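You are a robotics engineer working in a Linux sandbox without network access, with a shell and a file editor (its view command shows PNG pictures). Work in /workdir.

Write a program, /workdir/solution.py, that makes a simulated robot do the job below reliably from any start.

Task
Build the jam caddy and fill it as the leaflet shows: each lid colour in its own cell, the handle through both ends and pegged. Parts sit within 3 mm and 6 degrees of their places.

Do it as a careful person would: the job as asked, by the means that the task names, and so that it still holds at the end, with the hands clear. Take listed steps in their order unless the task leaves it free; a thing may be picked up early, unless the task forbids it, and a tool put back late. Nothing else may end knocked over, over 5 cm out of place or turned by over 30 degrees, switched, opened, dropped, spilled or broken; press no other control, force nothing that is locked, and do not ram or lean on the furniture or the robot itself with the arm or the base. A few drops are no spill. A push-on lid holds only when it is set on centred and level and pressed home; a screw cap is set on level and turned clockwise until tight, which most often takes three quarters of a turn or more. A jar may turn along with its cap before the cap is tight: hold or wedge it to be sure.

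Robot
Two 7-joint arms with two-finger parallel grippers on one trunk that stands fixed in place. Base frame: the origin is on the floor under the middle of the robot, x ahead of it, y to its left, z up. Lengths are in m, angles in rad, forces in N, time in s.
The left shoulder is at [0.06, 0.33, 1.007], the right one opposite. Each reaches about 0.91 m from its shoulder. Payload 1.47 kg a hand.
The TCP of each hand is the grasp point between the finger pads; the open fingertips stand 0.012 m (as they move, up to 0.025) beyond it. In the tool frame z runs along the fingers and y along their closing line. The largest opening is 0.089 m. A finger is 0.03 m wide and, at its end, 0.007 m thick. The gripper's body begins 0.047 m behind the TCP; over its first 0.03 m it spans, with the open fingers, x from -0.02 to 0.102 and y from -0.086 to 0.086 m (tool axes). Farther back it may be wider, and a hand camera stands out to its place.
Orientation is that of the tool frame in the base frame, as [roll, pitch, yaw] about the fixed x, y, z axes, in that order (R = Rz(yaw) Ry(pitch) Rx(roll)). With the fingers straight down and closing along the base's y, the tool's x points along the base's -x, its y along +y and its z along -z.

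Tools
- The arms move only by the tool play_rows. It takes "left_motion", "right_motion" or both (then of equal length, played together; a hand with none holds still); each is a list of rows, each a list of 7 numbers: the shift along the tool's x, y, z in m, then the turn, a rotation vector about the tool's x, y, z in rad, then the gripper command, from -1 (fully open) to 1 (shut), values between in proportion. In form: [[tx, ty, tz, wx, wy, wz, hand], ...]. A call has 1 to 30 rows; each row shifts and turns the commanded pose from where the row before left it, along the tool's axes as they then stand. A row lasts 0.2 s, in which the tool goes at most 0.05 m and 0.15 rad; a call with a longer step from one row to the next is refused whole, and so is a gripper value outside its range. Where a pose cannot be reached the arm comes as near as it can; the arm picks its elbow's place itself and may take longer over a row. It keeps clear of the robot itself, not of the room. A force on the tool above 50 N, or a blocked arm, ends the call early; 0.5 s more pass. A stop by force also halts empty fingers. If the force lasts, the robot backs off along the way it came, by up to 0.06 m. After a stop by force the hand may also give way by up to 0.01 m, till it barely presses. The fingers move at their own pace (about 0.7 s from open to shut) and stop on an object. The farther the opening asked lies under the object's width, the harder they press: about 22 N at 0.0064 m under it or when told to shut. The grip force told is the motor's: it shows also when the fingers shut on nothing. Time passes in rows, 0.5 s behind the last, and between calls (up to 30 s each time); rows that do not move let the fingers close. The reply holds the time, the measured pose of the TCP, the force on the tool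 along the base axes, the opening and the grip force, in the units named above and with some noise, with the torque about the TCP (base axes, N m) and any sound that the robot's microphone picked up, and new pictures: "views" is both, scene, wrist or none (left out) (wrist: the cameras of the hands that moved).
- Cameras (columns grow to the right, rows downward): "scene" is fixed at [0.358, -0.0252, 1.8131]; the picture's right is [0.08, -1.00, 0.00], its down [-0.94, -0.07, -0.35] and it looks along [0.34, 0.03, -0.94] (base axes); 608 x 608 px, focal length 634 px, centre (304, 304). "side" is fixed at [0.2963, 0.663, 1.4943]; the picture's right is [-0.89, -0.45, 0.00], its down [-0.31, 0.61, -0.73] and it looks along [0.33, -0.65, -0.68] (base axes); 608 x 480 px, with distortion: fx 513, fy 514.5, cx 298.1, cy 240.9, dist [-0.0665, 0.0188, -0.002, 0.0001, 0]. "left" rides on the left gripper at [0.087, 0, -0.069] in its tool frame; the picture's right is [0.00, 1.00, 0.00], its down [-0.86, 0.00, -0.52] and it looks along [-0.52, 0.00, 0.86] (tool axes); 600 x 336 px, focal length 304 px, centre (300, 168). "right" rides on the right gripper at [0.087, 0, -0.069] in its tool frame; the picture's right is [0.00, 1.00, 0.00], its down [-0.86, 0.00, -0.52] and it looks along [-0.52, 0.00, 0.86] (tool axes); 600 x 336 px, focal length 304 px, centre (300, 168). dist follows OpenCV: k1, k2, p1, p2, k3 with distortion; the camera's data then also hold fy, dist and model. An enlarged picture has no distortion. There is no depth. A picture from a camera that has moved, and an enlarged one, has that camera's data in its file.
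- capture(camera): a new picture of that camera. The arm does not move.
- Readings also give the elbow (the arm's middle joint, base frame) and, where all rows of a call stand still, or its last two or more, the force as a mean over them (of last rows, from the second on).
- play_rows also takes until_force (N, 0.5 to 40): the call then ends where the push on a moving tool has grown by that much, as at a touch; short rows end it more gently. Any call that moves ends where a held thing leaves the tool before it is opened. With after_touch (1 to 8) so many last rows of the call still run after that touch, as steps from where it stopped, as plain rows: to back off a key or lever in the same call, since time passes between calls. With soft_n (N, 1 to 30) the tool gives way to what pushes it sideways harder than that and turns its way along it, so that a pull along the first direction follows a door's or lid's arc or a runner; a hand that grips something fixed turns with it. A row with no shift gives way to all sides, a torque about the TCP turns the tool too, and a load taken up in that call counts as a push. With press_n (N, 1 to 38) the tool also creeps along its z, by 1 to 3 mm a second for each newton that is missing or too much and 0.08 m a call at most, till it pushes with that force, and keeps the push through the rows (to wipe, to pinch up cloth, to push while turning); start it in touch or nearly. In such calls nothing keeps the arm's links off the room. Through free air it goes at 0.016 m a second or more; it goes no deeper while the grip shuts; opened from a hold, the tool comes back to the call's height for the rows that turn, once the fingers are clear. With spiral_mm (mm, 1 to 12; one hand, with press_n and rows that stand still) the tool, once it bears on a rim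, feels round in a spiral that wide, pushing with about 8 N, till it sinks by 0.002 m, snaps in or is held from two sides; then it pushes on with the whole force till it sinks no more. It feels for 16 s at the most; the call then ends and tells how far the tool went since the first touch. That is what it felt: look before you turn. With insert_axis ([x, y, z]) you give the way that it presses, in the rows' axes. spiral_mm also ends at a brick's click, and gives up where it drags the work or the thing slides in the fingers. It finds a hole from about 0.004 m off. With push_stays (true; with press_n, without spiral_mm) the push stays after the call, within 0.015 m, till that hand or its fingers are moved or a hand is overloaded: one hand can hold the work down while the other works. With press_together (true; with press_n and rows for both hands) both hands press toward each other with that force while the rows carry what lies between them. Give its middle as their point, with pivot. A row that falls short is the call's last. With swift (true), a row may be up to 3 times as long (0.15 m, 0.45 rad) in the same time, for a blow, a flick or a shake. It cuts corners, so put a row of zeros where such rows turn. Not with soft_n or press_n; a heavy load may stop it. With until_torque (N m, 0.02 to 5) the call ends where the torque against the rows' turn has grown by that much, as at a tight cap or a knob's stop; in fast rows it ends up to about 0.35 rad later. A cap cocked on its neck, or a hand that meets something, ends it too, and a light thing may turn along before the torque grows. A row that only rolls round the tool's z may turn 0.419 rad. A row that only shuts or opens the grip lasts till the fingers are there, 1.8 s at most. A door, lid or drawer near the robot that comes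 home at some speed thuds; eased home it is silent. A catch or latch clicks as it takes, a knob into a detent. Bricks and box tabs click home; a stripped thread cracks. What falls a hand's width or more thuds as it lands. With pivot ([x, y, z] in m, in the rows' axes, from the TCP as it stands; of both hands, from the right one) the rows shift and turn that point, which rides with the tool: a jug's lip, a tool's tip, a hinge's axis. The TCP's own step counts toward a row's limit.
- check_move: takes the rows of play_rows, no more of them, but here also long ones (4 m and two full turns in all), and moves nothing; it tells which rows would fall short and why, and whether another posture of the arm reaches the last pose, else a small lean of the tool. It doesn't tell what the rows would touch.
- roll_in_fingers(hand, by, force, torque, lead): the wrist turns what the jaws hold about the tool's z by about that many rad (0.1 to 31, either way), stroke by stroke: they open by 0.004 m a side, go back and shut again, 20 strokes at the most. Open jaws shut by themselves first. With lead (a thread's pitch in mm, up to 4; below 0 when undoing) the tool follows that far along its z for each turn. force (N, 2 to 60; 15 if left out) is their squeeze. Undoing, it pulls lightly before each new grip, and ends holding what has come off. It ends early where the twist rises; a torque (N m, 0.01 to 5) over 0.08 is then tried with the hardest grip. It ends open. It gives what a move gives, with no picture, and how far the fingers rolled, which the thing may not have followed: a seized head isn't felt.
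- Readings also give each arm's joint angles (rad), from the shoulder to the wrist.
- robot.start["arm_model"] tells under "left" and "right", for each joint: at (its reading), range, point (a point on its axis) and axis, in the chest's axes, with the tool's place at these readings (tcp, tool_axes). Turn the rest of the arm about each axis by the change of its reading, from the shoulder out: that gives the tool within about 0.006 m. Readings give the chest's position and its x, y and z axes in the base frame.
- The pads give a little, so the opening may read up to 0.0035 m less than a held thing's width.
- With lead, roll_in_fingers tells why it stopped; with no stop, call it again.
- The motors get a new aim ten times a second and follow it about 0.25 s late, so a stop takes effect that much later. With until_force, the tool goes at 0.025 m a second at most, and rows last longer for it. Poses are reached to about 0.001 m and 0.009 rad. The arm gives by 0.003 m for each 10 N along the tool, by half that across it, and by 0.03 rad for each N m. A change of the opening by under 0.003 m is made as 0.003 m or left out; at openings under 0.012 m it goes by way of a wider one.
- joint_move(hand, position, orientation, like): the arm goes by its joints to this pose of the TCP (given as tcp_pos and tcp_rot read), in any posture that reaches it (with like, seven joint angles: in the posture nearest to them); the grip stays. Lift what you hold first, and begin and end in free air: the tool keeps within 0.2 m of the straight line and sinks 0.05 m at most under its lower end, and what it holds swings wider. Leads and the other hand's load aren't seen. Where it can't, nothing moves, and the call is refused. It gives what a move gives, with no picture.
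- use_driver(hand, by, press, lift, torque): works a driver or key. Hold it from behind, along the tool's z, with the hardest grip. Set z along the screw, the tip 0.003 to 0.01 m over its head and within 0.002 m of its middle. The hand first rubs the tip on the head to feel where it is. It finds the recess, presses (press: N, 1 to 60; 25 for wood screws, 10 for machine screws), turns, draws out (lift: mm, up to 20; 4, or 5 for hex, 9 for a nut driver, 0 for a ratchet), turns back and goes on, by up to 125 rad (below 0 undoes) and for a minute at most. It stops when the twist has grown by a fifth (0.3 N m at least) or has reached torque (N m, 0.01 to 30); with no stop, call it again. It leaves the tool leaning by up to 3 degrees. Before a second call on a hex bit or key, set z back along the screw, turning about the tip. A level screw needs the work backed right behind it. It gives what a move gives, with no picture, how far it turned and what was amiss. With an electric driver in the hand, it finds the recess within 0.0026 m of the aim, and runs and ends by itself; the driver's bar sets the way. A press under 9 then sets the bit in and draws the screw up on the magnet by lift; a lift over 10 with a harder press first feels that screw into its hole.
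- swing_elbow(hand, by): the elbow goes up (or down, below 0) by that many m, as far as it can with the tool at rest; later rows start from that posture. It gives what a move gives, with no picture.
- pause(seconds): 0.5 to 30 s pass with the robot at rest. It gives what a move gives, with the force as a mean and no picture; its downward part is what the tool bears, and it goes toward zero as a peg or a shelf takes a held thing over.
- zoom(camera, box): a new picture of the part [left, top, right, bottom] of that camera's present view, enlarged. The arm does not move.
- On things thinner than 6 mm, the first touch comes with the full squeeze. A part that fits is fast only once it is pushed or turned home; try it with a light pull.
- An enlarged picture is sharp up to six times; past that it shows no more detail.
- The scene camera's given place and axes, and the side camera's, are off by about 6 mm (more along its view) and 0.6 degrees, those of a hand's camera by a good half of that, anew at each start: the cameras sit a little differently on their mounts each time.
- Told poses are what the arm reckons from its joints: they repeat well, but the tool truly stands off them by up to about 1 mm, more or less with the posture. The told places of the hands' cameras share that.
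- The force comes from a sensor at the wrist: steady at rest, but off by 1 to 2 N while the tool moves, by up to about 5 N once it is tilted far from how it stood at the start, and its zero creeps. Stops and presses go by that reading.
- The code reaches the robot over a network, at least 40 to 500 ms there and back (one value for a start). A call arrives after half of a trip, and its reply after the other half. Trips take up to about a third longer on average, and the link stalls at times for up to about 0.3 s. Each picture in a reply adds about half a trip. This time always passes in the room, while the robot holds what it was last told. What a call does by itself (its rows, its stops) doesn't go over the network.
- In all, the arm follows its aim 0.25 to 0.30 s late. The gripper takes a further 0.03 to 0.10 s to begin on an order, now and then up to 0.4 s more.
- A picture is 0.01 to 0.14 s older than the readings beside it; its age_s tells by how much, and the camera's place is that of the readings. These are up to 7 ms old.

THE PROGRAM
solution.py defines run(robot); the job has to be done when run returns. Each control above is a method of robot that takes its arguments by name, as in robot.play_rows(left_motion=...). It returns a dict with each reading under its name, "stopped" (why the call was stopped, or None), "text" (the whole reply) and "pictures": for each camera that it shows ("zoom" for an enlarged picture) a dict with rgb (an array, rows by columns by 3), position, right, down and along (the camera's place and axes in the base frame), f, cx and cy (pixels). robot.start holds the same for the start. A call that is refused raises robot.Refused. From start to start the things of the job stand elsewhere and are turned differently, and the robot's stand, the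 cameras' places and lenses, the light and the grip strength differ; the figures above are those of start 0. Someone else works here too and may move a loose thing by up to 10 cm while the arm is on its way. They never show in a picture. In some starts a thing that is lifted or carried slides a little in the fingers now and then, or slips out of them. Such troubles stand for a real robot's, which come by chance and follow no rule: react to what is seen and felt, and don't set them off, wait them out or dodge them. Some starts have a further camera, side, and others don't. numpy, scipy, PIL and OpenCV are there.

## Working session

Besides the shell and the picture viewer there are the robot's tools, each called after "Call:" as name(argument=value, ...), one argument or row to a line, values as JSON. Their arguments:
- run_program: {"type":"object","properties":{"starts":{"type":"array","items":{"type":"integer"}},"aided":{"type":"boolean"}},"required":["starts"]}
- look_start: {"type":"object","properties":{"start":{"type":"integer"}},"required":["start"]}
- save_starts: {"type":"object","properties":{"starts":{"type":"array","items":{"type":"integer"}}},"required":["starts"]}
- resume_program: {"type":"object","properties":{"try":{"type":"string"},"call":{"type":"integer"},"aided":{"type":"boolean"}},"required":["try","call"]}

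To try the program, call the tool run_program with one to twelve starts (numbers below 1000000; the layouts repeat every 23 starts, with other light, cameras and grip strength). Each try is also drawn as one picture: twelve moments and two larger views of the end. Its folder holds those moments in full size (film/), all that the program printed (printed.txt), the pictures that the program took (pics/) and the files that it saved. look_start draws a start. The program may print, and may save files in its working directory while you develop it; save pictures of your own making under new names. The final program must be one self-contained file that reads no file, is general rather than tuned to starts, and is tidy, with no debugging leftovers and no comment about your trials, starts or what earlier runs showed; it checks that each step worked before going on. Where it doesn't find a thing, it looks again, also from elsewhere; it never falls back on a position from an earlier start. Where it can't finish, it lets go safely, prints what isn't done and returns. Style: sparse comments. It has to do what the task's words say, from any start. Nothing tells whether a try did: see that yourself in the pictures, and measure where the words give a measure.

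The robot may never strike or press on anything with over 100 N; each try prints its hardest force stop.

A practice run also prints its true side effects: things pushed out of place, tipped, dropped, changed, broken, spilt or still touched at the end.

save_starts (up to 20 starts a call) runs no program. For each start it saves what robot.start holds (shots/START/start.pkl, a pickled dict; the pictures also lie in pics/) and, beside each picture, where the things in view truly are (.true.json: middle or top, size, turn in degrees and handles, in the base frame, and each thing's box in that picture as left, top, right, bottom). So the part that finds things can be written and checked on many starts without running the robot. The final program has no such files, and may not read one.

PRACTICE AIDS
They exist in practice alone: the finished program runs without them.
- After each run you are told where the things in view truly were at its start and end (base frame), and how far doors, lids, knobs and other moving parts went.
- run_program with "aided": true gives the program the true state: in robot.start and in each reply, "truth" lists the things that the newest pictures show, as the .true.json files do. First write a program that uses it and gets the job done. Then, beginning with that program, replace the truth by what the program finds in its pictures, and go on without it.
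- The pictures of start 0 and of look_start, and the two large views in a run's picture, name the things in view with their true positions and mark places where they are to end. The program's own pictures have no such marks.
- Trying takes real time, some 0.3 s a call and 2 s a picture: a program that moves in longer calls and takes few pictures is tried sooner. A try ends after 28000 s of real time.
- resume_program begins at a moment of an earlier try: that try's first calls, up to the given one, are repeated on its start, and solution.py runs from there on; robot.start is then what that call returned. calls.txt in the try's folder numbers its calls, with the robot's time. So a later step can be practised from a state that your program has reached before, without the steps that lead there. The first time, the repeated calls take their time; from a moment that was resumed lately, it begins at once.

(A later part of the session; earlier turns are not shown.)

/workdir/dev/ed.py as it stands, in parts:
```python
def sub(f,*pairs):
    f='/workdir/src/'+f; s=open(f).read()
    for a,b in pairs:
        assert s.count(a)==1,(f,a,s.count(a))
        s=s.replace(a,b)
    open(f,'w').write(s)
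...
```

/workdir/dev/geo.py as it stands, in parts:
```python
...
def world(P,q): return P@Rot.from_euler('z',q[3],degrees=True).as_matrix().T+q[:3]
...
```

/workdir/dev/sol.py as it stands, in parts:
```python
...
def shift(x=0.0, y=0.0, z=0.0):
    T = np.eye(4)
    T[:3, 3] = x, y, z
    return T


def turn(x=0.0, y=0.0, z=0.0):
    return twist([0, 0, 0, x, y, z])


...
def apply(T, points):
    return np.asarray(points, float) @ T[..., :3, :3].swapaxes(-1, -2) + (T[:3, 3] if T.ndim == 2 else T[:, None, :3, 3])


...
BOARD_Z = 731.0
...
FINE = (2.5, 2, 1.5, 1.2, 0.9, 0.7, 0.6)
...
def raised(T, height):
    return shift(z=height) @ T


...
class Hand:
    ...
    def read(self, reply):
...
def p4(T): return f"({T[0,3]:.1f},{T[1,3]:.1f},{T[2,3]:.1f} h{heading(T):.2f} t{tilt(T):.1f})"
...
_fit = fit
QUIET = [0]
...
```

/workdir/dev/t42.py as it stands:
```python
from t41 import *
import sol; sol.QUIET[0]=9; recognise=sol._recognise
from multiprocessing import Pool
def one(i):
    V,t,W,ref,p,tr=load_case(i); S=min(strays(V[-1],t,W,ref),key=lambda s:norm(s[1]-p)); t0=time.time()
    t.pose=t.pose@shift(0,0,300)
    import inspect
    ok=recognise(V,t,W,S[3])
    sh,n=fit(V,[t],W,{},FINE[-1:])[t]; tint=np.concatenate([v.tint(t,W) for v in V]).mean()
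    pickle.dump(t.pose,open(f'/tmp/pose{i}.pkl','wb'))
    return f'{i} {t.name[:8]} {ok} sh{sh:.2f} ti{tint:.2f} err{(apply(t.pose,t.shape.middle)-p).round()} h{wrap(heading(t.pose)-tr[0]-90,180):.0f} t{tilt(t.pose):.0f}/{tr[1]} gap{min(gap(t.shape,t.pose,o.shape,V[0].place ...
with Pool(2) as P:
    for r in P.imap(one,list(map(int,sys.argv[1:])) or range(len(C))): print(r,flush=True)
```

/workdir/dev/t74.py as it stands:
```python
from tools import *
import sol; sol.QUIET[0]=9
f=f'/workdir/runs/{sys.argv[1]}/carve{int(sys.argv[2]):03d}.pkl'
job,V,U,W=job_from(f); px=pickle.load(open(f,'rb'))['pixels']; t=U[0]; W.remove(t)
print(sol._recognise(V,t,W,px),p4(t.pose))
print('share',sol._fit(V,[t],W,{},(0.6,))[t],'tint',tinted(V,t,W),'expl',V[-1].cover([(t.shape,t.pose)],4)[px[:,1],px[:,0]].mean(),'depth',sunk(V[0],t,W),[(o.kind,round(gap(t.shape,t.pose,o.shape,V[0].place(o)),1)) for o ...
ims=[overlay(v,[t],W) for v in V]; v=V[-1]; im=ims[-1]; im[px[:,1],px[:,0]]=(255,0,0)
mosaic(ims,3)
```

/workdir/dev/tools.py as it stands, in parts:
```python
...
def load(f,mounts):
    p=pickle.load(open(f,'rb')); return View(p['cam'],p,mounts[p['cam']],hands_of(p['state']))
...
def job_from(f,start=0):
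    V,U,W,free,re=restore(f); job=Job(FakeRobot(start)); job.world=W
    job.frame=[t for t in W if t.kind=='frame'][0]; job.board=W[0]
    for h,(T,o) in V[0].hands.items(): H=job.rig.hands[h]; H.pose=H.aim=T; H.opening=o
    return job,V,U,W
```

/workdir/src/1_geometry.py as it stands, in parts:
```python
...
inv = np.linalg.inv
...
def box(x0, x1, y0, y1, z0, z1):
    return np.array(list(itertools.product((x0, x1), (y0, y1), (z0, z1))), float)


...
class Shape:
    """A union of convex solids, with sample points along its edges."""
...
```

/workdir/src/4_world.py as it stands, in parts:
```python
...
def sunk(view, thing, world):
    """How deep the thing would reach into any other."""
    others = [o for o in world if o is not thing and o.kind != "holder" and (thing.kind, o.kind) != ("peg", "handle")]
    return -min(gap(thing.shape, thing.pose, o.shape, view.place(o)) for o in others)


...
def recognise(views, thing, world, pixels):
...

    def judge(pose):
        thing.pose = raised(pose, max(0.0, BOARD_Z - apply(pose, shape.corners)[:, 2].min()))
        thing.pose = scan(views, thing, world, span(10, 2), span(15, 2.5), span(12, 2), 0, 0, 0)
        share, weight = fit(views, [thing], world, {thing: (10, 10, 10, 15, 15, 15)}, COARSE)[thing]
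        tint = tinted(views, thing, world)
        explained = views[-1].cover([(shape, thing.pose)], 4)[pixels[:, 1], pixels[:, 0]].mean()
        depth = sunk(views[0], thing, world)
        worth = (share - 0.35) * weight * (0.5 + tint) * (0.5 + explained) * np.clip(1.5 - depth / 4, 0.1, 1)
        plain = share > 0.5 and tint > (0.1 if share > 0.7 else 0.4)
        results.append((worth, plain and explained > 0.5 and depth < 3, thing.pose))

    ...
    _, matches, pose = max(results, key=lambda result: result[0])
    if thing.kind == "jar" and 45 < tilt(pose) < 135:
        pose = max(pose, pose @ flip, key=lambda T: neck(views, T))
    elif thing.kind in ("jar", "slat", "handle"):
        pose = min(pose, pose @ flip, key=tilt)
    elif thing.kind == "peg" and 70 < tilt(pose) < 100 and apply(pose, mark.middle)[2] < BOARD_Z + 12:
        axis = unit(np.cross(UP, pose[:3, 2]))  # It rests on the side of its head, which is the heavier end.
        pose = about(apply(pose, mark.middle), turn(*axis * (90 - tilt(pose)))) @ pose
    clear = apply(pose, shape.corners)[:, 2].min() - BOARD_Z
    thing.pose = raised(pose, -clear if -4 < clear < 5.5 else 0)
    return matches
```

View /tmp/v.png

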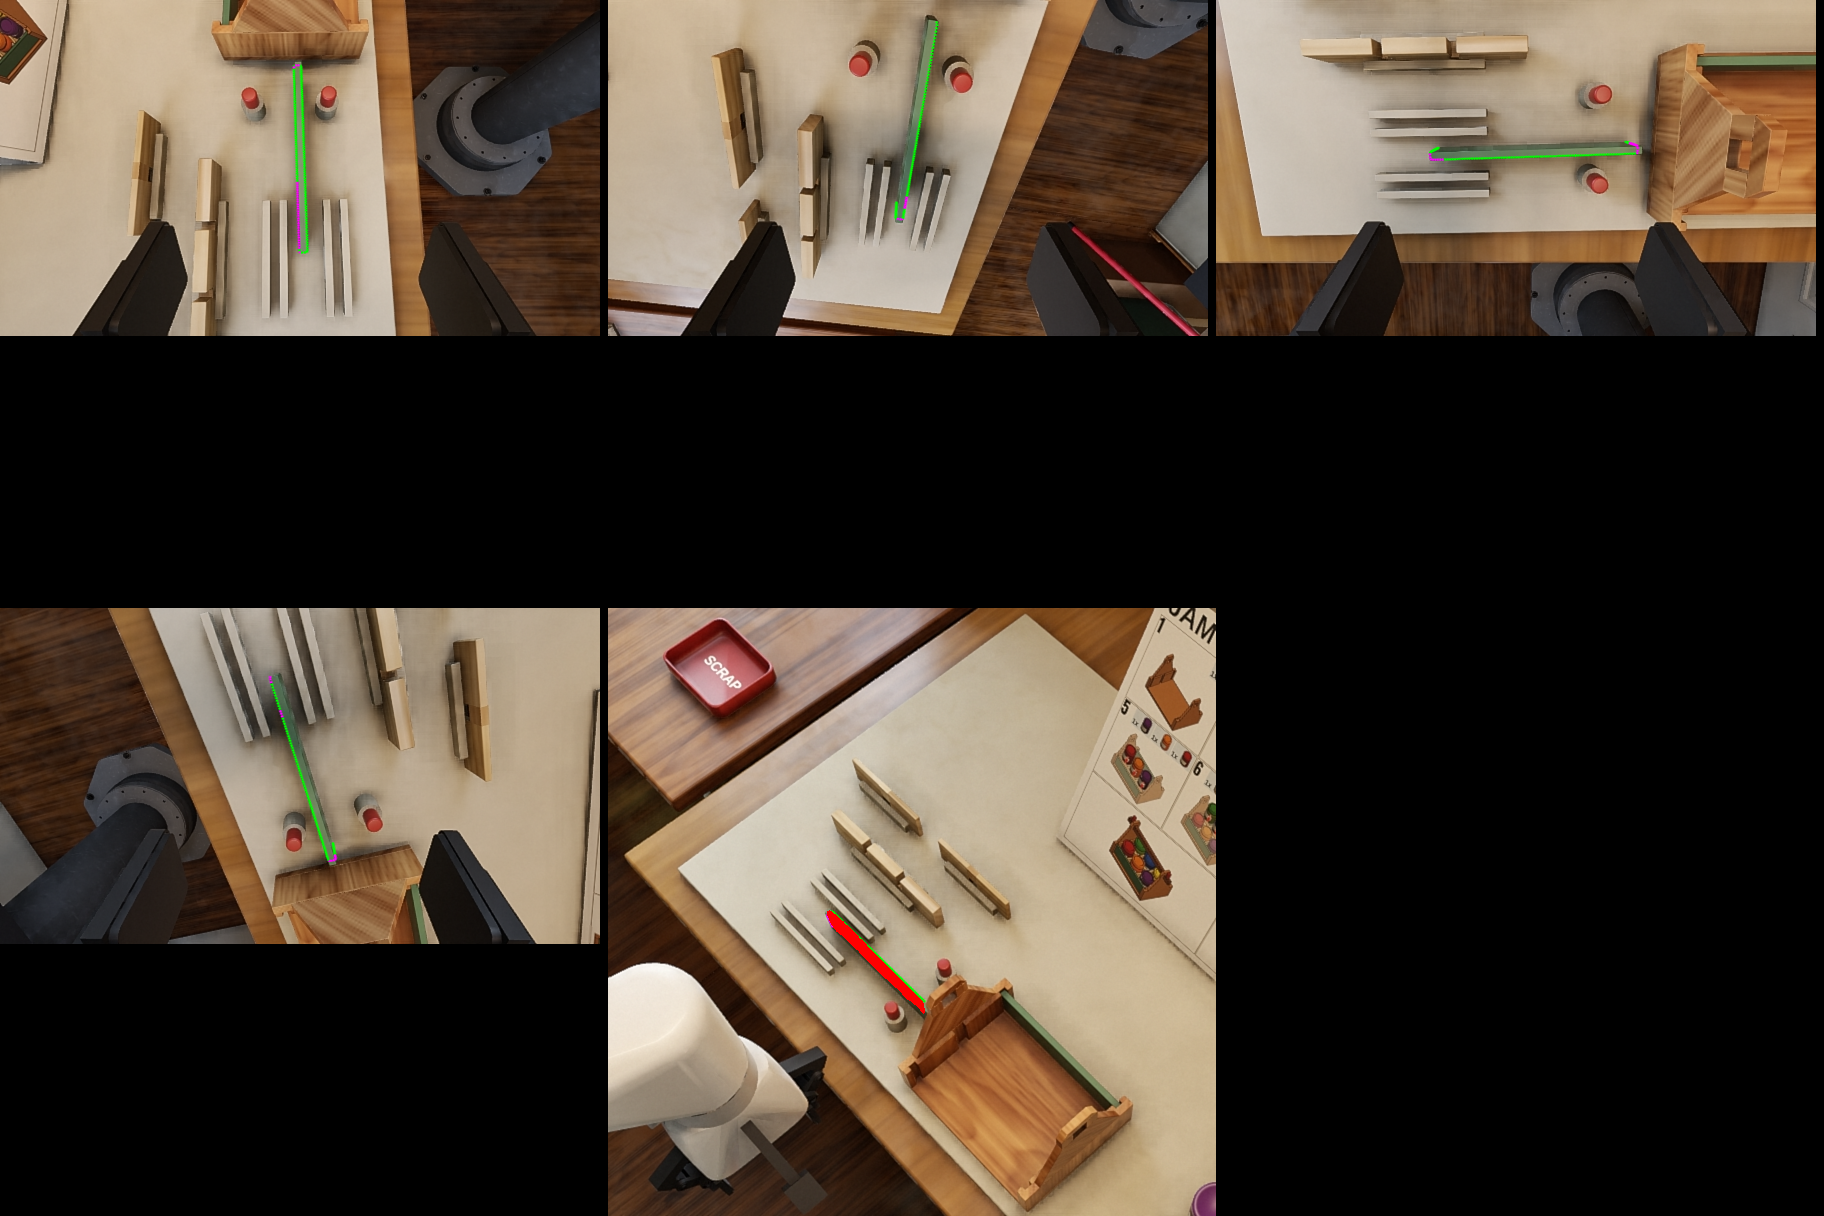

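```bash
cd /workdir && cat src/1_geometry.py
```

```text
"""Build the jam caddy and fill it as its leaflet shows. Lengths in mm, angles in degrees."""
import itertools
from contextlib import suppress
from functools import cached_property, lru_cache

import cv2
import numpy as np
from scipy.spatial import ConvexHull
from scipy.spatial.transform import Rotation

# ---------------------------------------------------------------- poses (4 x 4)

norm = np.linalg.norm
inv = np.linalg.inv
UP = np.array([0.0, 0.0, 1.0])


def unit(v):
    return v / max(norm(v), 1e-9)


def span(reach, step):
    return np.arange(-(reach // step), reach // step + 1) * step


def twist(v):
    """Pose from a shift and a rotation vector, or poses from rows of them."""
    v = np.array(v, float)
    T = np.tile(np.eye(4), v.shape[:-1] + (1, 1))
    T[..., :3, :3] = Rotation.from_rotvec(v[..., 3:], degrees=True).as_matrix()
    T[..., :3, 3] = v[..., :3]
    return T


def untwist(T):
    return np.r_[T[:3, 3], Rotation.from_matrix(T[:3, :3]).as_rotvec(degrees=True)]


def shift(x=0.0, y=0.0, z=0.0):
    T = np.eye(4)
    T[:3, 3] = x, y, z
    return T


def turn(x=0.0, y=0.0, z=0.0):
    return twist([0, 0, 0, x, y, z])


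def about(point, T):
    return shift(*point) @ T @ shift(*-np.asarray(point))


def apply(T, points):
    return np.asarray(points, float) @ T[..., :3, :3].swapaxes(-1, -2) + (T[:3, 3] if T.ndim == 2 else T[:, None, :3, 3])


def heading(T):
    """Turn of a thing's long (y) axis about the vertical."""
    return np.degrees(np.arctan2(-T[0, 1], T[1, 1]))


def tilt(T):
    return np.degrees(np.arccos(np.clip(T[2, 2], -1, 1)))


def wrap(angle, period=360.0):
    return (angle + period / 2) % period - period / 2


def blend(A, B, t):
    d = untwist(inv(A) @ B)
    return A @ twist(d * t)


# ---------------------------------------------------------------- shapes

def box(x0, x1, y0, y1, z0, z1):
    return np.array(list(itertools.product((x0, x1), (y0, y1), (z0, z1))), float)


def prism(outline, y0, y1):
    return np.array([(x, y, z) for x, z in outline for y in (y0, y1)], float)


def lathe(*profile, sides=32):
    a = np.arange(sides) * 2 * np.pi / sides
    return np.vstack([np.c_[r * np.cos(a), r * np.sin(a), np.full(sides, z)] for r, z in profile])


class Shape:
    """A union of convex solids, with sample points along its edges."""

    def __init__(self, solids, step=2.0, rings=()):
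        hulls = [ConvexHull(s) for s in solids]
        self.solids = [s[h.vertices] for s, h in zip(solids, hulls)]
        self.planes = [np.unique(h.equations.round(5), axis=0) for h in hulls]
        self.balls = [(s.mean(0), norm(s - s.mean(0), axis=1).max()) for s in self.solids]
        self.corners = np.vstack(self.solids)
        self.middle = (self.corners.min(0) + self.corners.max(0)) / 2
        self.radius = norm(self.corners - self.middle, axis=1).max()
        core = self.middle + np.random.default_rng(0).uniform(-0.45, 0.45, (300, 3)) * np.ptp(self.corners, axis=0)
        self.core = core[self.distance(core) < 0][:150]
        rows = []
        for h in hulls:
            for i, j in ((i, j) for i, near in enumerate(h.neighbors) for j in near if j > i):
                n1, n2 = h.equations[i, :3], h.equations[j, :3]
                if n1 @ n2 < 0.9999:
                    a, b = h.points[np.intersect1d(h.simplices[i], h.simplices[j])]
                    length = norm(b - a)
                    count = max(1, int(length / step))
                    for t in (np.arange(count) + 0.5) / count:
                        rows.append([*(a + t * (b - a)), *((b - a) / length), *n1, *n2,
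                                     n1 @ n2 < 0.6, min(1.0, length / step)])
        rows = np.array(rows)
        P, N1, N2 = rows[:, :3], rows[:, 6:9], rows[:, 9:12]
        self.skin = np.vstack([P, self.corners])
        buried = (self.distance(P + 0.4 * N1 - 0.1 * N2) < 0) | (self.distance(P + 0.4 * N2 - 0.1 * N1) < 0)
        rows = [rows[~buried]]
        for centre, radius, up in rings:
            c, s = np.cos(np.arange(20) * np.pi / 10), np.sin(np.arange(20) * np.pi / 10)
            rows.append(np.c_[centre + radius * np.c_[c, s, 0 * c], -s, c, 0 * c,
                              np.tile([0, 0, up, 0, 0, up, 1, 1.5], (20, 1))])
        rows = np.vstack(rows)
        self.points, self.tangents, self.n1, self.n2 = (rows[:, k:k + 3] for k in (0, 3, 6, 9))
        self.sharp, self.weight = rows[:, 12] > 0, rows[:, 13]

    def distance(self, points):
        """A lower bound of each point's distance; below 0 inside."""
        return np.min([(points @ p[:, :3].T + p[:, 3]).max(1) for p in self.planes], axis=0)

    def hides(self, points, eye, margin):
        hidden = np.zeros(len(points), bool)
        rays = eye - points
        length2 = (rays ** 2).sum(1)
        for planes, (centre, radius) in zip(self.planes, self.balls):
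            if (planes[:, :3] @ eye + planes[:, 3]).max() < 8:
                continue
            t = np.clip(((centre - points) * rays).sum(1) / length2, 0, 1)
            k = np.flatnonzero((norm(points + t[:, None] * rays - centre, axis=1) < radius + 4) & ~hidden)
            if len(k):
                a = points[k] @ planes[:, :3].T + planes[:, 3] - margin
                b = rays[k] @ planes[:, :3].T
                t = -a / np.where(np.abs(b) < 1e-9, 1e-9, b)
                hidden[k] = np.where(b < 0, t, 0).max(1).clip(0) < np.where(b >= 0, t, 1).min(1).clip(None, 1)
        return hidden


def gap(shape_a, pose_a, shape_b, pose_b):
    """Clearance between two placed shapes, up to 30."""
    best = 30.0
    for a, b, T in ((shape_a, shape_b, inv(pose_b) @ pose_a), (shape_b, shape_a, inv(pose_a) @ pose_b)):
        if norm(apply(T, a.middle) - b.middle) > a.radius + b.radius + best:
            break
        P = apply(T, a.skin)
        P = P[((P > b.corners.min(0) - best) & (P < b.corners.max(0) + best)).all(1)]
        if len(P):
            best = min(best, b.distance(P).min())
    return best


def apart(shape, A, B):
    return norm(apply(A, shape.corners) - apply(B, shape.corners), axis=1).max()


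# The caddy's axes: x across it (away from the robot), y along it, z up from its underside.
BOARD_Z = 731.0
FLOOR, WALL, PEAK = 8.0, 46.0, 127.8
GABLE_IN, GABLE_OUT = 85.4, 93.3
SLAT_X, NOTCH_Y, CELL_X, CELL_Y = 59.15, 27.85, 30.8, 55.65
NOTCH_Z, HOLE_Z, PEG_Y = 17.0, 108.7, 102.0
PLANK_H, JAR_H, PEG_SHAFT, PEG_H = 34.0, 58.0, 22.0, 40.0
BOTH = (1, -1)


def frame_solids():
    solids = [box(-70.4, 70.4, -GABLE_OUT, GABLE_OUT, 0, FLOOR)]
    for s in BOTH:
        inner, outer, rib = s * GABLE_IN, s * GABLE_OUT, s * 80.5
        solids += [box(-70.2, 70.2, inner, outer, FLOOR, WALL),
                   prism([(-52.3, WALL), (52.3, WALL), (22, 99.9), (-22, 99.9)], inner, outer),
                   prism([(-22, 117.5), (22, 117.5), (15, PEAK), (-15, PEAK)], inner, outer)]
        for t in BOTH:
            solids += [box(t * 63.3, t * 70.2, rib, inner, FLOOR, WALL),
                       box(t * 6.5, t * 55.0, rib, inner, FLOOR, WALL),
                       box(t * 8.6, t * 22, inner, outer, 99.9, 117.5)]
    return solids


def rails(inner, half_length):
    return Shape([box(s * inner, s * (inner + 6.8), -half_length, half_length, 0, 12) for s in BOTH])


SHAPES = {
    "board": Shape([box(-260, 260, -470, 470, -9, 0)], step=40),
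    "frame": Shape(frame_solids()),
    "slat": Shape([np.vstack([box(-3.4, 3.4, -83.7, 83.7, 1, 33), box(-2.4, 2.4, -84.7, 84.7, 1, 33),
                              box(-2.4, 2.4, -83.7, 83.7, 0, PLANK_H)])]),
    "long divider": Shape([box(-5.9, 5.9, -84.7, 84.7, 0, 16.7), box(-5.9, 5.9, -24.2, 24.2, 16.7, PLANK_H)]
                          + [box(-5.9, 5.9, s * 31.5, s * 84.7, 16.7, PLANK_H) for s in BOTH]),
    "short divider": Shape([box(-2.9, 2.9, -54.5, 54.5, 17.3, PLANK_H)]
                           + [box(-2.9, 2.9, s * 6.6, s * 54.5, 0, 17.3) for s in BOTH]),
    "jar": Shape([lathe((21, 0), (23, 2), (23, 43), (21, 45)), lathe((23, 45), (23, 57.3), (22.3, JAR_H))]),
    "handle": Shape([np.vstack([box(-8, 8, -116.7, 116.7, 2.1, 13.9), box(-5.9, 5.9, -116.7, 116.7, 0, 16),
                                box(-5.7, 5.7, -119, 119, 3.5, 12.5), box(-4.5, 4.5, -119, 119, 2.3, 13.7)])],
                    rings=[((0, s * PEG_Y, z), 3.3, up) for s in BOTH for z, up in ((16, 1), (0, -1))]),
    "peg": Shape([lathe((2, 0), (3, 2), (3, PEG_SHAFT), sides=16),
                  lathe((6.8, PEG_SHAFT), (6.8, PEG_H - 1.3), (5.5, PEG_H), sides=24)], step=1.0),
}
ROUND = ("jar", "peg")
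# What bears a round thing's colour: the lid, the head.
MARKS = {"jar": Shape(SHAPES["jar"].solids[1:]), "peg": Shape(SHAPES["peg"].solids[1:])}
HOLDERS = {
    "slat": rails(4.4, 50), "long divider": rails(6.9, 50), "short divider": rails(3.9, 40),
    "handle": Shape([box(-15, 15, s * 66, s * 77, -10, 0) for s in BOTH]),
    "peg": Shape([lathe((10.5, -1), (10.5, 20))]),
}
# The standing leaflet and the wall on the right, in the board's axes.
SURROUNDINGS = Shape([prism([(75, 0), (220, 275), (230, 0)], -215, 215), box(-500, 300, -560, -520, 0, 700)], step=40)

# ---------------------------------------------------------------- the hand

OPEN = 89.0
POINT_DOWN = turn(y=180)
HAND_CAMERA = shift(87, 0, -69) @ turn(y=-31.21) @ turn(z=90)


def tip_reach(opening):
    """How far the fingertips stand beyond the TCP."""
    return np.sqrt(58 ** 2 - (opening / 2 - 7) ** 2) - 33.1


@lru_cache(maxsize=None)
def hand_shape(opening):
    y, z = opening / 2, tip_reach(opening)
    corner_y, corner_z = np.interp(opening, (0, 46, OPEN), (55, 73, 87)), np.interp(opening, (0, OPEN), (-36, -62))
    solids = [np.vstack([box(-21, 21, -48, 48, -47, -48), box(-29, 29, -50, 50, -90, -91),
                         box(-38, 38, -44, 44, -145, -146)]),
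              lathe((46, -146), (50, -290), sides=8),
              box(-56, -28, -17, 17, -120, -79),
              prism([(95, -63), (111, -86), (88, -98), (74, -75)], -14, 14),
              prism([(33, -126), (33, -112), (80, -82), (87, -92)], -6, 6)]
    for s in BOTH:
        knuckle = box(-1, 1, s * (y + 3), s * (y + 18), z - 52, z - 37)
        solids += [box(-15.5, 15.5, s * y, s * (y + 6.5), z - 38, z),
                   box(-8.5, 8.5, s * (y + 5), s * (y + 12.5), z - 40, z - 7),
                   np.vstack([knuckle * (13, 1, 1), box(-13, 13, s * 12, s * 28, -60, -55)]),
                   np.vstack([knuckle * (8, 1, 1),
                              box(-8, 8, s * (corner_y - 10), s * corner_y, corner_z - 8, corner_z + 3),
                              box(-8, 8, s * 44, s * 50, corner_z - 25, corner_z - 20)])]
    return Shape(solids, step=4.0)


def hand_at(opening):
    return hand_shape(int(round(np.clip(opening, 0, OPEN))))


class Thing:
    """pose is in the axes of parent (the robot if None, a hand's name, another thing); goal in those of base."""

    def __init__(self, kind, pose, colour=None, shape=None, parent=None):
        self.kind, self.pose, self.colour, self.parent = kind, pose, colour, parent
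        self.shape = shape or SHAPES[kind]
        self.name = f"{colour} jar" if kind == "jar" else kind
        self.base = self.goal = self.home = None
        self.misses = 0
```

```bash
cd /workdir/dev && cat > t88.py <<'E'
from tools import *
import sol; sol.QUIET[0]=9
for n in (46,65,84):
    f=f'/workdir/runs/036_start39/carve{n:03d}.pkl'
    job,V,U,W=job_from(f); px=pickle.load(open(f,'rb'))['pixels']; t=U[0]; W.remove(t)
    for z in (724.5,728,731):
      for sp in ((10,10,10,15,15,15),(3,3,0.1,0,0,2),6*(0.5,)):
        t.pose=shift(604,265,z)@turn(z=1.7)
        r=sol._fit(V,[t],W,{t:sp},FINE)[t]
        print(n,z,sp,np.round(r,2),p4(t.pose),[round(float(sol._fit([v],[t],W,{},(0.6,))[t][0]),2) for v in V])
E
python t88.py
```

```text
46 724.5 (10, 10, 10, 15, 15, 15) [  0.88 573.61] (604.5,265.4,724.5 h1.70 t0.8) [0.94, 0.97, 0.86, 0.92, 0.84]
46 724.5 (3, 3, 0.1, 0, 0, 2) [  0.88 573.61] (604.0,265.6,724.5 h1.70 t0.0) [0.83, 0.97, 0.84, 0.93, 0.85]
46 724.5 (0.5, 0.5, 0.5, 0.5, 0.5, 0.5) [  0.88 573.61] (604.1,265.3,724.5 h1.69 t0.2) [0.84, 0.97, 0.85, 0.94, 0.84]
46 728 (10, 10, 10, 15, 15, 15) [  0.88 573.61] (604.5,265.4,724.5 h1.70 t0.8) [0.94, 0.97, 0.86, 0.92, 0.84]
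46 728 (3, 3, 0.1, 0, 0, 2) [  0.85 583.61] (604.1,266.0,727.9 h1.85 t0.0) [0.83, 0.98, 0.71, 0.93, 0.84]
46 728 (0.5, 0.5, 0.5, 0.5, 0.5, 0.5) [  0.88 579.31] (604.2,265.1,725.9 h1.72 t0.2) [0.84, 0.97, 0.88, 0.94, 0.83]
46 731 (10, 10, 10, 15, 15, 15) [  0.89 573.61] (604.5,265.4,724.5 h1.70 t0.8) [0.94, 0.97, 0.86, 0.92, 0.84]
46 731 (3, 3, 0.1, 0, 0, 2) [  0.71 586.31] (604.5,263.6,731.0 h1.75 t0.0) [0.72, 0.99, 0.73, 0.94, 0.09]
46 731 (0.5, 0.5, 0.5, 0.5, 0.5, 0.5) [  0.76 583.31] (604.3,264.8,729.2 h1.73 t0.3) [0.85, 0.98, 0.71, 0.93, 0.18]
65 724.5 (10, 10, 10, 15, 15, 15) [  0.89 575.31] (604.5,264.2,725.0 h1.68 t0.8) [0.96, 0.97, 0.91, 0.9, 0.83]
65 724.5 (3, 3, 0.1, 0, 0, 2) [  0.87 571.31] (604.1,265.0,724.5 h1.67 t0.0) [0.84, 0.97, 0.84, 0.9, 0.83]
65 724.5 (0.5, 0.5, 0.5, 0.5, 0.5, 0.5) [  0.88 573.31] (604.1,264.9,724.8 h1.69 t0.2) [0.85, 0.97, 0.85, 0.9, 0.83]
65 728 (10, 10, 10, 15, 15, 15) [  0.88 575.31] (604.5,264.2,725.0 h1.68 t0.8) [0.96, 0.97, 0.91, 0.91, 0.83]
65 728 (3, 3, 0.1, 0, 0, 2) [  0.83 579.31] (604.3,264.1,727.9 h1.69 t0.0) [0.85, 0.97, 0.97, 0.91, 0.39]
65 728 (0.5, 0.5, 0.5, 0.5, 0.5, 0.5) [  0.88 577.31] (604.2,264.7,726.3 h1.70 t0.1) [0.83, 0.97, 0.89, 0.91, 0.83]
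65 731 (10, 10, 10, 15, 15, 15) [  0.89 575.31] (604.5,264.2,725.0 h1.68 t0.8) [0.96, 0.97, 0.91, 0.9, 0.83]
65 731 (3, 3, 0.1, 0, 0, 2) [  0.76 585.31] (604.6,263.8,730.9 h1.72 t0.0) [0.78, 1.0, 0.92, 0.93, 0.08]
65 731 (0.5, 0.5, 0.5, 0.5, 0.5, 0.5) [  0.78 580.31] (604.4,264.3,729.5 h1.70 t0.4) [0.83, 1.0, 0.94, 0.92, 0.08]
84 724.5 (10, 10, 10, 15, 15, 15) [  0.88 573.31] (604.0,265.4,724.8 h1.71 t0.1) [0.83, 0.97, 0.85, 0.94, 0.84]
84 724.5 (3, 3, 0.1, 0, 0, 2) [  0.88 572.31] (604.0,265.4,724.5 h1.70 t0.0) [0.84, 0.97, 0.84, 0.94, 0.85]
84 724.5 (0.5, 0.5, 0.5, 0.5, 0.5, 0.5) [  0.88 573.31] (604.0,265.2,724.7 h1.70 t0.1) [0.83, 0.97, 0.84, 0.94, 0.84]
84 728 (10, 10, 10, 15, 15, 15) [  0.88 573.31] (604.0,265.3,724.8 h1.71 t0.2) [0.83, 0.97, 0.85, 0.94, 0.84]
84 728 (3, 3, 0.1, 0, 0, 2) [  0.83 580.31] (604.2,264.5,727.9 h1.70 t0.0) [0.81, 1.0, 0.84, 0.92, 0.57]
84 728 (0.5, 0.5, 0.5, 0.5, 0.5, 0.5) [  0.87 576.31] (604.1,265.1,726.1 h1.72 t0.0) [0.83, 0.97, 0.86, 0.92, 0.83]
84 731 (10, 10, 10, 15, 15, 15) [  0.88 573.31] (604.0,265.3,724.8 h1.71 t0.2) [0.83, 0.97, 0.85, 0.94, 0.84]
84 731 (3, 3, 0.1, 0, 0, 2) [  0.72 584.31] (604.5,263.6,731.0 h1.71 t0.0) [0.75, 0.98, 0.8, 0.92, 0.08]
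84 731 (0.5, 0.5, 0.5, 0.5, 0.5, 0.5) [  0.77 578.31] (604.3,264.4,729.1 h1.69 t0.3) [0.82, 1.0, 0.83, 0.91, 0.15]
```

```bash
cd /workdir/dev && cat ed.py && (python t42.py > /tmp/t42_old.txt 2>&1); cd /workdir && python - <<'E'
import sys; sys.path.insert(0,'dev')
from ed import *
f='src/4_world.py'
s=open(f).read()
s=s.replace('''    def judge(pose):
        thing.pose = raised(pose, max(0.0, BOARD_Z - apply(pose, shape.corners)[:, 2].min()))
''','''    def below_board(pose):
        return BOARD_Z - apply(pose, shape.corners)[:, 2].min()

    def judge(pose):
        thing.pose = raised(pose, max(0.0, below_board(pose)))
''')
s=s.replace('''        depth = sunk(views[0], thing, world)
        worth''','''        depth = max(sunk(views[0], thing, world[1:]), below_board(thing.pose) / 3)
        worth''')
s=s.replace('''    clear = apply(pose, shape.corners)[:, 2].min() - BOARD_Z
    thing.pose = raised(pose, -clear if -4 < clear < 5.5 else 0)
''','''    thing.pose = raised(pose, below_board(pose) if below_board(pose) > -5.5 else 0)
''')
open(f,'w').write(s)
E
./build.sh dev; cd dev; python t42.py > /tmp/t42_new.txt 2>&1; paste -d'|' <(cut -c1-75 /tmp/t42_old.txt) <(cut -c1-75 /tmp/t42_new.txt) | awk -F'|' '{a=$1;b=$2; sub(/ [0-9]+s$/,"",a); sub(/ [0-9]+s$/,"",b); if(a!=b) print a" => "b}'; wc -l /tmp/t42_new.txt; python t74.py 036_start39 46 | head -1
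```

```text
def sub(f,*pairs):
    f='/workdir/src/'+f; s=open(f).read()
    for a,b in pairs:
        assert s.count(a)==1,(f,a,s.count(a))
        s=s.replace(a,b)
    open(f,'w').write(s)
def between(f,a,b,new):
    f='/workdir/src/'+f; s=open(f).read(); i=s.index(a); j=s.index(b,i); open(f,'w').write(s[:i]+new+s[j:])
18 peg True sh0.72 ti0.99 err[-0. -1. -0.] h2 t90/90 gap0 => 18 peg True sh0.72 ti1.00 err[-0. -1. -0.] h2 t90/90 gap0
24 slat True sh0.98 ti1.00 err[ 1. -0.  1.] h-1 t45/45 gap0 => 24 slat True sh0.25 ti0.98 err[ 1. -0.  9.] h-1 t45/45 gap4
34 /tmp/t42_new.txt
True (604.5,265.4,731.2 h-178.30 t0.9)
```

```bash
cd /workdir && python - <<'E'
import sys; sys.path.insert(0,'dev')
from ed import *
sub('4_world.py',('''    def below_board(pose):
        return BOARD_Z - apply(pose, shape.corners)[:, 2].min()
''','''    def below_ground(pose):
        corners = apply(inv(world[0].pose) @ pose, shape.corners)
        on_board = (np.abs(corners[:, :2]) < BOARD_HALF - 5).all(1)
        return np.max(np.where(on_board, 0, -BOARD_THICK) - corners[:, 2])
'''))
f='src/4_world.py'; s=open(f).read().replace('below_board','below_ground'); open(f,'w').write(s)
sub('1_geometry.py',('BOARD_Z = 731.0\n','BOARD_Z, BOARD_THICK, BOARD_HALF = 731.0, 9.0, np.array([260, 470])\n'),
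 ('Shape([box(-260, 260, -470, 470, -9, 0)], step=40)','Shape([box(-1, 1, -1, 1, -1, 0) * (*BOARD_HALF, BOARD_THICK)], step=40)'))
E
grep -n "board.pose" src/5_job.py | grep "=" | head; ./build.sh dev; cd dev; python t42.py > /tmp/t42_new.txt 2>&1; paste -d'|' <(cut -c1-75 /tmp/t42_old.txt) <(cut -c1-75 /tmp/t42_new.txt) | awk -F'|' '{a=$1;b=$2; sub(/ [0-9]+s$/,"",a); sub(/ [0-9]+s$/,"",b); if(a!=b) print a" => "b}'; wc -l /tmp/t42_new.txt; python t74.py 036_start39 46 | head -1
```

```text
110:        spare, outward = hand.spare_reach(T), -apply(inv(self.board.pose) @ T, (0, 0, -WRIST_BACK))[1]
276:            place = apply(self.board.pose, (-170, 230 * hand.sign, 0)) - hand.aim[:3, 3]
321:        _, self.board.pose = match(self.rig.look("scene"), self.board, [], [self.board.pose], 150, span(8, 1), 3.0)[0]
322:        self.frame = Thing("frame", self.board.pose, "wood")
340:        leaflet = apply(self.board.pose, box(50, 250, -250, 200, 0, 150))
341:        plan = read_plan(self.rig.look("scene", leaflet), self.board.pose)
344:                eye, target = apply(self.board.pose, [(-110, y, 300), (110, y, 60)])
346:                plan = read_plan(self.rig.look("right"), self.board.pose)
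363:        mount.pose, self.board.pose = inv(view.told) @ error @ view.pose, error @ self.board.pose
410:        points = apply(self.board.pose, [(-110, y, 0) for y in (-330, -140, 140, 330)])
0 slat True sh0.66 ti0.96 err[1. 2. 1.] h-0 t1/0 gap-0 => 0 slat True sh0.66 ti0.96 err[1. 2. 1.] h-0 t1/0 gap0
1 slat True sh0.79 ti0.97 err[1. 1. 1.] h0 t1/0 gap-0 => 1 slat True sh0.80 ti0.97 err[1. 1. 1.] h0 t1/0 gap-0
2 long div True sh0.78 ti0.93 err[1. 1. 1.] h0 t88/90 gap-0 => 2 long div True sh0.78 ti0.93 err[1. 1. 1.] h0 t88/90 gap0
5 red jar True sh0.62 ti0.69 err[-0. -1.  0.] h2 t91/90 gap0 => 5 red jar True sh0.62 ti0.73 err[-0. -1.  0.] h-42 t91/90 gap-0
10 handle True sh0.73 ti0.96 err[0. 0. 1.] h-1 t89/90 gap0 => 10 handle True sh0.74 ti0.96 err[0. 0. 1.] h-1 t89/90 gap-0
15 peg True sh0.78 ti0.99 err[ 0.  1. -0.] h-1 t90/90 gap0 => 15 peg True sh0.78 ti0.99 err[ 0.  1. -0.] h-1 t90/90 gap-0
18 peg True sh0.72 ti0.99 err[-0. -1. -0.] h2 t90/90 gap0 => 18 peg True sh0.69 ti1.00 err[-1. -1. -0.] h2 t90/90 gap-0
19 peg True sh0.93 ti0.99 err[-0. -0. -0.] h1 t90/90 gap0 => 19 peg True sh0.92 ti0.99 err[-0.  0. -0.] h1 t90/90 gap0
21 slat True sh0.94 ti0.98 err[-0.  0.  0.] h0 t1/0 gap0 => 21 slat True sh0.95 ti0.98 err[-0.  0.  0.] h0 t1/0 gap-0
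23 slat True sh0.84 ti1.00 err[1. 0. 1.] h0 t41/139 gap-0 => 23 slat True sh0.84 ti1.00 err[1. 0. 1.] h0 t41/139 gap0
24 slat True sh0.98 ti1.00 err[ 1. -0.  1.] h-1 t45/45 gap0 => 24 slat True sh0.93 ti1.00 err[ 1. -0. -0.] h-1 t45/45 gap-1
25 long div True sh0.57 ti0.84 err[ 1. -1.  1.] h-0 t1/0 gap-0 => 25 long div True sh0.57 ti0.84 err[ 1. -1.  1.] h-0 t1/0 gap0
29 yellow j True sh0.67 ti0.83 err[ 0. -1.  1.] h-0 t1/0 gap0 => 29 yellow j True sh0.67 ti0.83 err[ 0. -1.  1.] h-0 t1/0 gap-0
30 purple j True sh0.68 ti0.90 err[-0. -1.  1.] h-5 t2/0 gap0 => 30 purple j True sh0.68 ti0.90 err[-0. -1.  1.] h-5 t2/0 gap-0
31 red jar True sh0.60 ti0.77 err[-1. -2.  0.] h6 t90/90 gap0 => 31 red jar True sh0.56 ti0.73 err[-0. -2.  0.] h-1 t91/90 gap0
32 red jar True sh0.59 ti0.73 err[ 0. -0.  0.] h-2 t90/90 gap-1 => 32 red jar True sh0.62 ti0.73 err[ 0. -0.  0.] h9 t91/90 gap-1
33 yellow j True sh0.63 ti0.82 err[-0. -0.  1.] h-8 t2/0 gap0 => 33 yellow j True sh0.64 ti0.82 err[-0.  0.  1.] h-12 t2/0 gap0
34 /tmp/t42_new.txt
True (604.5,265.4,731.2 h-178.30 t0.9)
```

```bash
cd /workdir; cat dev/f.sh; echo; cat dev/pegv.py; grep -n "peg" runs/036_start149/log.txt | head -5; tail -60 runs/036_start149/log.txt | cut -c1-210
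```

```text
#!/bin/bash
sed -E 's/ +/ /g; s/play_ //; s/ sp[-0-9]+ j7 [-0-9.]+ ey[-0-9]+//; s/\[ /[/g; s/ \]/]/g; s/stopped in row [0-9]+ \((left|right) hand\)/STOP/; s/: the force on the tool changed.*//; s/frame [0-9.]+\/[0-9.]+ d\[[^]]*\]//; s/ nudge.*//; s/(\/[0-9]+)\.[0-9]+/\1/g' | grep -v -E "^ fit[0-9]+ *$" | cut -c1-${1:-150}

from tools import *
run=sys.argv[1]; ims=[]; S=330
for n in sys.argv[2:]:
    V,U,W,free,re=restore(f'/workdir/runs/{run}/fit{int(n):03d}.pkl')
    print(n,[(t.name,round(a,2),round(b)) for t,(a,b) in fit(V,U,W,free,re).items()])
    peg=[t for t in U if t.kind=='peg'][0]; fr=[t for t in U if t.kind=='frame'][0]
    for t in U: 
        if t is not fr: T=inv(fr.pose)@V[0].place(t); print('   ',t.name,T[:3,3].round(1),round(tilt(T),1))
    for v in V:
        c,d=v.project(apply(v.place(peg),(0,0,18))); z=S/(75*v.f/d)
        M=np.array([[z,0,S/2-z*c[0]],[0,z,S/2-z*c[1]]])
        im=cv2.warpAffine(v.rgb,M,(S,S),flags=cv2.INTER_CUBIC)
        for t in U:
            k,X,uv,nn,sc,w=v.edges(t,W)
            if len(k)==0: continue
            off,cc=v.nearest_edge(uv,nn,np.maximum(.7*sc,1.5))
            for a,o,q,s in zip(uv*z+M[:,2],off,cc,sc):
                cv2.circle(im,(int(a[0]*16),int(a[1]*16)),16,(0,255,0) if abs(o/s)<max(.4,.6/s) and q>.05 else (255,0,255),-1,cv2.LINE_AA,4)
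        cv2.putText(im,n+v.camera[0],(3,15),0,.55,(255,255,0),2); ims.append(im)
mosaic(ims,3 if len(ims)<10 else 6 if len(ims)>12 else 3)
61: sight22 peg r15 True 0.90 0.98 (652.8,137.9,732.0 h-2.95 t0.0) moved 1.4
62: sight22 peg r15 True 0.88 0.97 (582.7,140.4,732.0 h-3.00 t0.0) moved 1.0
63:PARTS board (784.0,-27.0,731.0 h-3.00 t0.0) frame (599.4,-14.2,732.1 h0.29 t0.0) [('caddy frame', [0.721, -0.025, 0.795])] ora(-221,-373) gre(-218,-288) yel(-215,-203) peg(-201,167) sla(-201,308) sla(-146,305) blu(-136,-377) red(-133,-291) peg(-131,165) pur(-130,-206) lon(-88,304) han(-53,-289) sho(-32,227) sho(-26,372)
468: sight130 peg r0 True 0.96 0.98 (582.6,140.4,732.0 h-3.00 t0.0) moved 0.0
469: sight130 peg r0 True 0.98 0.98 (652.7,137.9,732.0 h-2.88 t0.0) moved 0.0
 sight209 peg r30 True 0.92 0.98 (652.6,137.4,732.0 h-2.88 t0.0) moved 0.5
  #584 play_ l (644.1,155.1,861.5 h116.94 t159.9) w30.1 F[-0.83  0.68 -0.87] sp163 j7 -1.2 ey287   
  #585 play_ l (643.8,154.3,822.0 h116.94 t159.8) w30.1 F[-0.9  0.6 -0.7] sp168 j7 -1.3 ey285   
 sight210 peg r0 True 0.96 0.96 (652.6,137.3,732.0 h-2.88 t0.0) moved 0.1
  #587 play_ l (643.3,155.1,786.1 h116.94 t159.8) w29.5 F[-0.6  0.6 -0.9] sp169 j7 -1.3 ey283 6  
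  #588 play_ l (643.4,155.0,786.4 h116.94 t159.8) w13.7 F[-0.84  0.69 -0.81] sp169 j7 -1.3 ey283   
  #589 play_ l (643.0,154.9,811.8 h116.94 t159.9) w13.7 F[-0.9  0.8 -1. ] sp169 j7 -1.3 ey285 12  
  #590 play_ l (643.0,155.6,861.5 h116.94 t159.9) w13.7 F[-0.8  0.8 -1.2] sp164 j7 -1.2 ey290   
seat left peg [call 590, 2219s]
  #591 play_ l (578.6,-109.3,939.0 h165.32 t160.0) w13.7 F[-0.4  0.3  0.5] sp99 j7 0.5 ey180   
 fit98 frame 0.84/1426.5 d[-0.05 -0.07 -0.59 -0.    0.   -0.02] nudge 0.68 0.74 0.58
 settle peg 0.96 0.96 d[ 0.02  0.04  1.55  0.5  -0.08 -0.  ]
 fit99 frame 0.84/1426.0 d[ 0.07  0.06 -0.1   0.    0.    0.  ] handle 0.96/527.3941125496954 d[-0.   -0.03  0.13  0.05 -0.2   0.  ] peg 0.98/106.46252901645158 d[ 0.04 -0.16 -0.01 -0.04 -0.07  0.  ] nudge 0.82
  #595 play_ l (577.9,-109.9,931.8 h165.32 t159.0) w13.7 F[-0.2  0.3  0.4] sp104 j7 0.5 ey180   
  #596 play_ l (577.9,-109.6,913.0 h165.32 t159.0) w13.7 F[-0.1  0.1  0.2] sp109 j7 0.5 ey176 5  
line_up left peg [call 596, 2246s]
 fit100 frame 0.85/1351.5 d[ 0.04  0.12 -0.4  -0.    0.   -0.02] nudge 0.48 0.68 0.67
 fit101 frame 0.85/1352.0 d[ 0.02  0.03 -0.05 -0.    0.   -0.  ] handle 0.97/444.1441125496954 d[-0.01 -0.02  0.1   0.03 -0.09  0.01] peg 0.98/104.46252901645158 d[ 0.08 -0.01 -0.01  0.07 -0.06 -0.  ] nudge 0.5
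  #600 play_ l (577.2,-110.6,911.1 h165.33 t158.7) w13.7 F[-0.3  0.2  0.3] sp109 j7 0.5 ey175 5  
  #601 play_ l (577.5,-108.7,911.1 h165.29 t158.7) w13.7 F[-0.2  0.3  0.3] sp110 j7 0.5 ey176 5  
   lined [ 1.08  0.13 -0.17  0.29 -0.05 -0.02]
ease left [call 601, 2261s]
  #602 play_ l (577.4,-108.9,911.2 h165.29 t158.7) w13.7 F[-0.35  0.16  0.21] sp110 j7 0.5 ey176   
  #603 play_ l (577.3,-108.9,896.1 h165.29 t158.7) w13.7 F[-0.1  -0.02  0.35] sp113 j7 0.5 ey173 3  
  #604 play_ l (577.5,-108.9,894.2 h165.29 t158.7) w13.7 F[-0.24  0.13  0.24] sp113 j7 0.5 ey172 3  
   eased True
centre_handle left handle [call 604, 2272s]
  #605 play_ l (577.6,-108.8,887.0 h165.35 t158.7) w13.7 F[-0.3  0.6  0.5] sp115 j7 0.5 ey170 3  
release left handle [call 605, 2274s]
  #606 play_ l (577.5,-108.6,887.1 h165.41 t158.3) w21.6 F[-0.28  0.17  0.32] sp117 j7 0.5 ey171   
  #607 play_ l (577.2,-108.1,937.2 h165.30 t158.3) w21.6 F[-0.4  0.2  0.1] sp107 j7 0.5 ey183   
  #608 play_ l (577.3,-108.3,937.1 h165.41 t158.3) w88.7 F[-0.17  0.13  0.15] sp107 j7 0.5 ey183   
 fit102 frame 0.85/1424.5 d[-0.01  0.17 -0.09 -0.    0.    0.08] nudge 0.25 1.39 0.79
 settle handle 0.99 0.98 d[ 0.31 -2.35  0.26 -0.13  0.77 -0.26]
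 fit103 frame 0.86/1419.0 d[0.02 0.02 0.02 0.   0.   0.  ] handle 0.99/538.3941125496954 d[-0.03 -0.16  0.11 -0.03  0.12 -0.02] peg 0.88/59.0 d[ 0.09 -0.15 -0.17 -0.19  0.03  0.02] nudge 0.30 1.50 1.44
   =>  peg (0.6,-102.5,-6.0 h0.00 t0.3) misfit 0.8
review peg [call 611, 2287s]
  #612 play_ l (580.5,222.5,979.2 h-83.57 t156.4) w88.7 F[-1.   0.5 -1.4] sp178 j7 1.4 ey302   
 fit104 frame 0.94/1647.0 d[ 0.19 -0.14 -0.22 -0.    0.   -0.03] nudge 0.33 1.07 0.45
 settle peg 0.90 0.95 d[ 0.1   1.77  1.1  -0.04  0.26  0.1 ]
 fit105 frame 0.93/1652.0 d[ 0.03 -0.25 -0.05 -0.    0.   -0.02] handle 0.99/555.3941125496954 d[-0.02 -0.01 -0.01 -0.01  0.17  0.01] peg 0.93/144.0 d[-0.19 -0.2  -0.01 -0.22  0.17  0.09] nudge 0.42 1.33 0.71
   =>  peg (-0.3,103.4,-4.9 h0.00 t0.4) misfit 1.8
review peg [call 615, 2302s]
 fit106 frame 0.92/1651.0 d[ 0.06  0.38 -0.02 -0.    0.   -0.02] nudge 0.15 1.48 0.42
 fit107 frame 0.92/1653.0 d[ 0.06  0.01  0.01 -0.    0.    0.  ] handle 0.97/557.3941125496954 d[ 0.01 -0.04  0.01 -0.01 -0.09 -0.01] peg 0.94/118.0 d[ 0.24  0.08 -0.02  0.16 -0.33  0.04] nudge 0.19 1.73 0.67
   =>  peg (0.8,-102.5,-6.0 h0.00 t1.2) misfit 0.9
finish  [call 618, 2310s]
clear_hands  [call 618, 2310s]
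  #619 play_ l (580.5,222.3,979.2 h-83.57 t156.4) w88.7 F[-1.04  0.69 -1.46] sp178 j7 1.4 ey302   
  #620 play_ l (580.5,222.3,979.2 h-83.57 t156.4) w88.7 F[-1.07  0.7  -1.49] sp178 j7 1.4 ey302 10  
  #621 play_ l (399.9,149.8,908.3 h89.93 t179.8) w88.7 F[ 0.2  0.4 -0.5] sp307 j7 -1.0 ey355   
  #622 play_ l (400.2,149.9,908.4 h89.99 t179.8) w88.7 F[ 0.14  0.24 -0.52] sp307 j7 -1.0 ey355   
  #623 joint l (400.0,149.6,849.8 h89.99 t179.9) w88.7 F[ 0.1  0.  -0.5] sp327 j7 -1.1 ey319   
  #624 play_ l (399.9,149.6,850.0 h89.99 t179.8) w88.7 F[ 0.13  0.13 -0.5 ] sp328 j7 -1.1 ey320   
  #625 play_ r (581.2,-248.6,981.0 h83.91 t156.5) w88.7 F[-0.32 -0.5   0.12] sp175 j7 1.4 ey-321   
  #626 play_ r (581.2,-248.6,981.0 h83.91 t156.5) w88.7 F[-0.34 -0.51  0.1 ] sp175 j7 1.4 ey-321 10  
  #627 play_ r (399.6,-151.0,908.4 h-89.70 t179.7) w88.7 F[-0.5 -0.3  0.2] sp306 j7 -1.1 ey-338   
  #628 play_ r (399.3,-150.7,908.9 h-89.82 t179.7) w88.7 F[-0.6  -0.54 -0.04] sp306 j7 -1.1 ey-338   
  #629 joint r (400.0,-150.1,849.9 h-89.82 t179.6) w88.7 F[-0.6 -0.4  0.1] sp326 j7 -1.1 ey-319   
  #630 play_ r (400.1,-150.1,850.0 h-89.82 t179.7) w88.7 F[-0.49 -0.43  0.18] sp326 j7 -1.1 ey-320   
```

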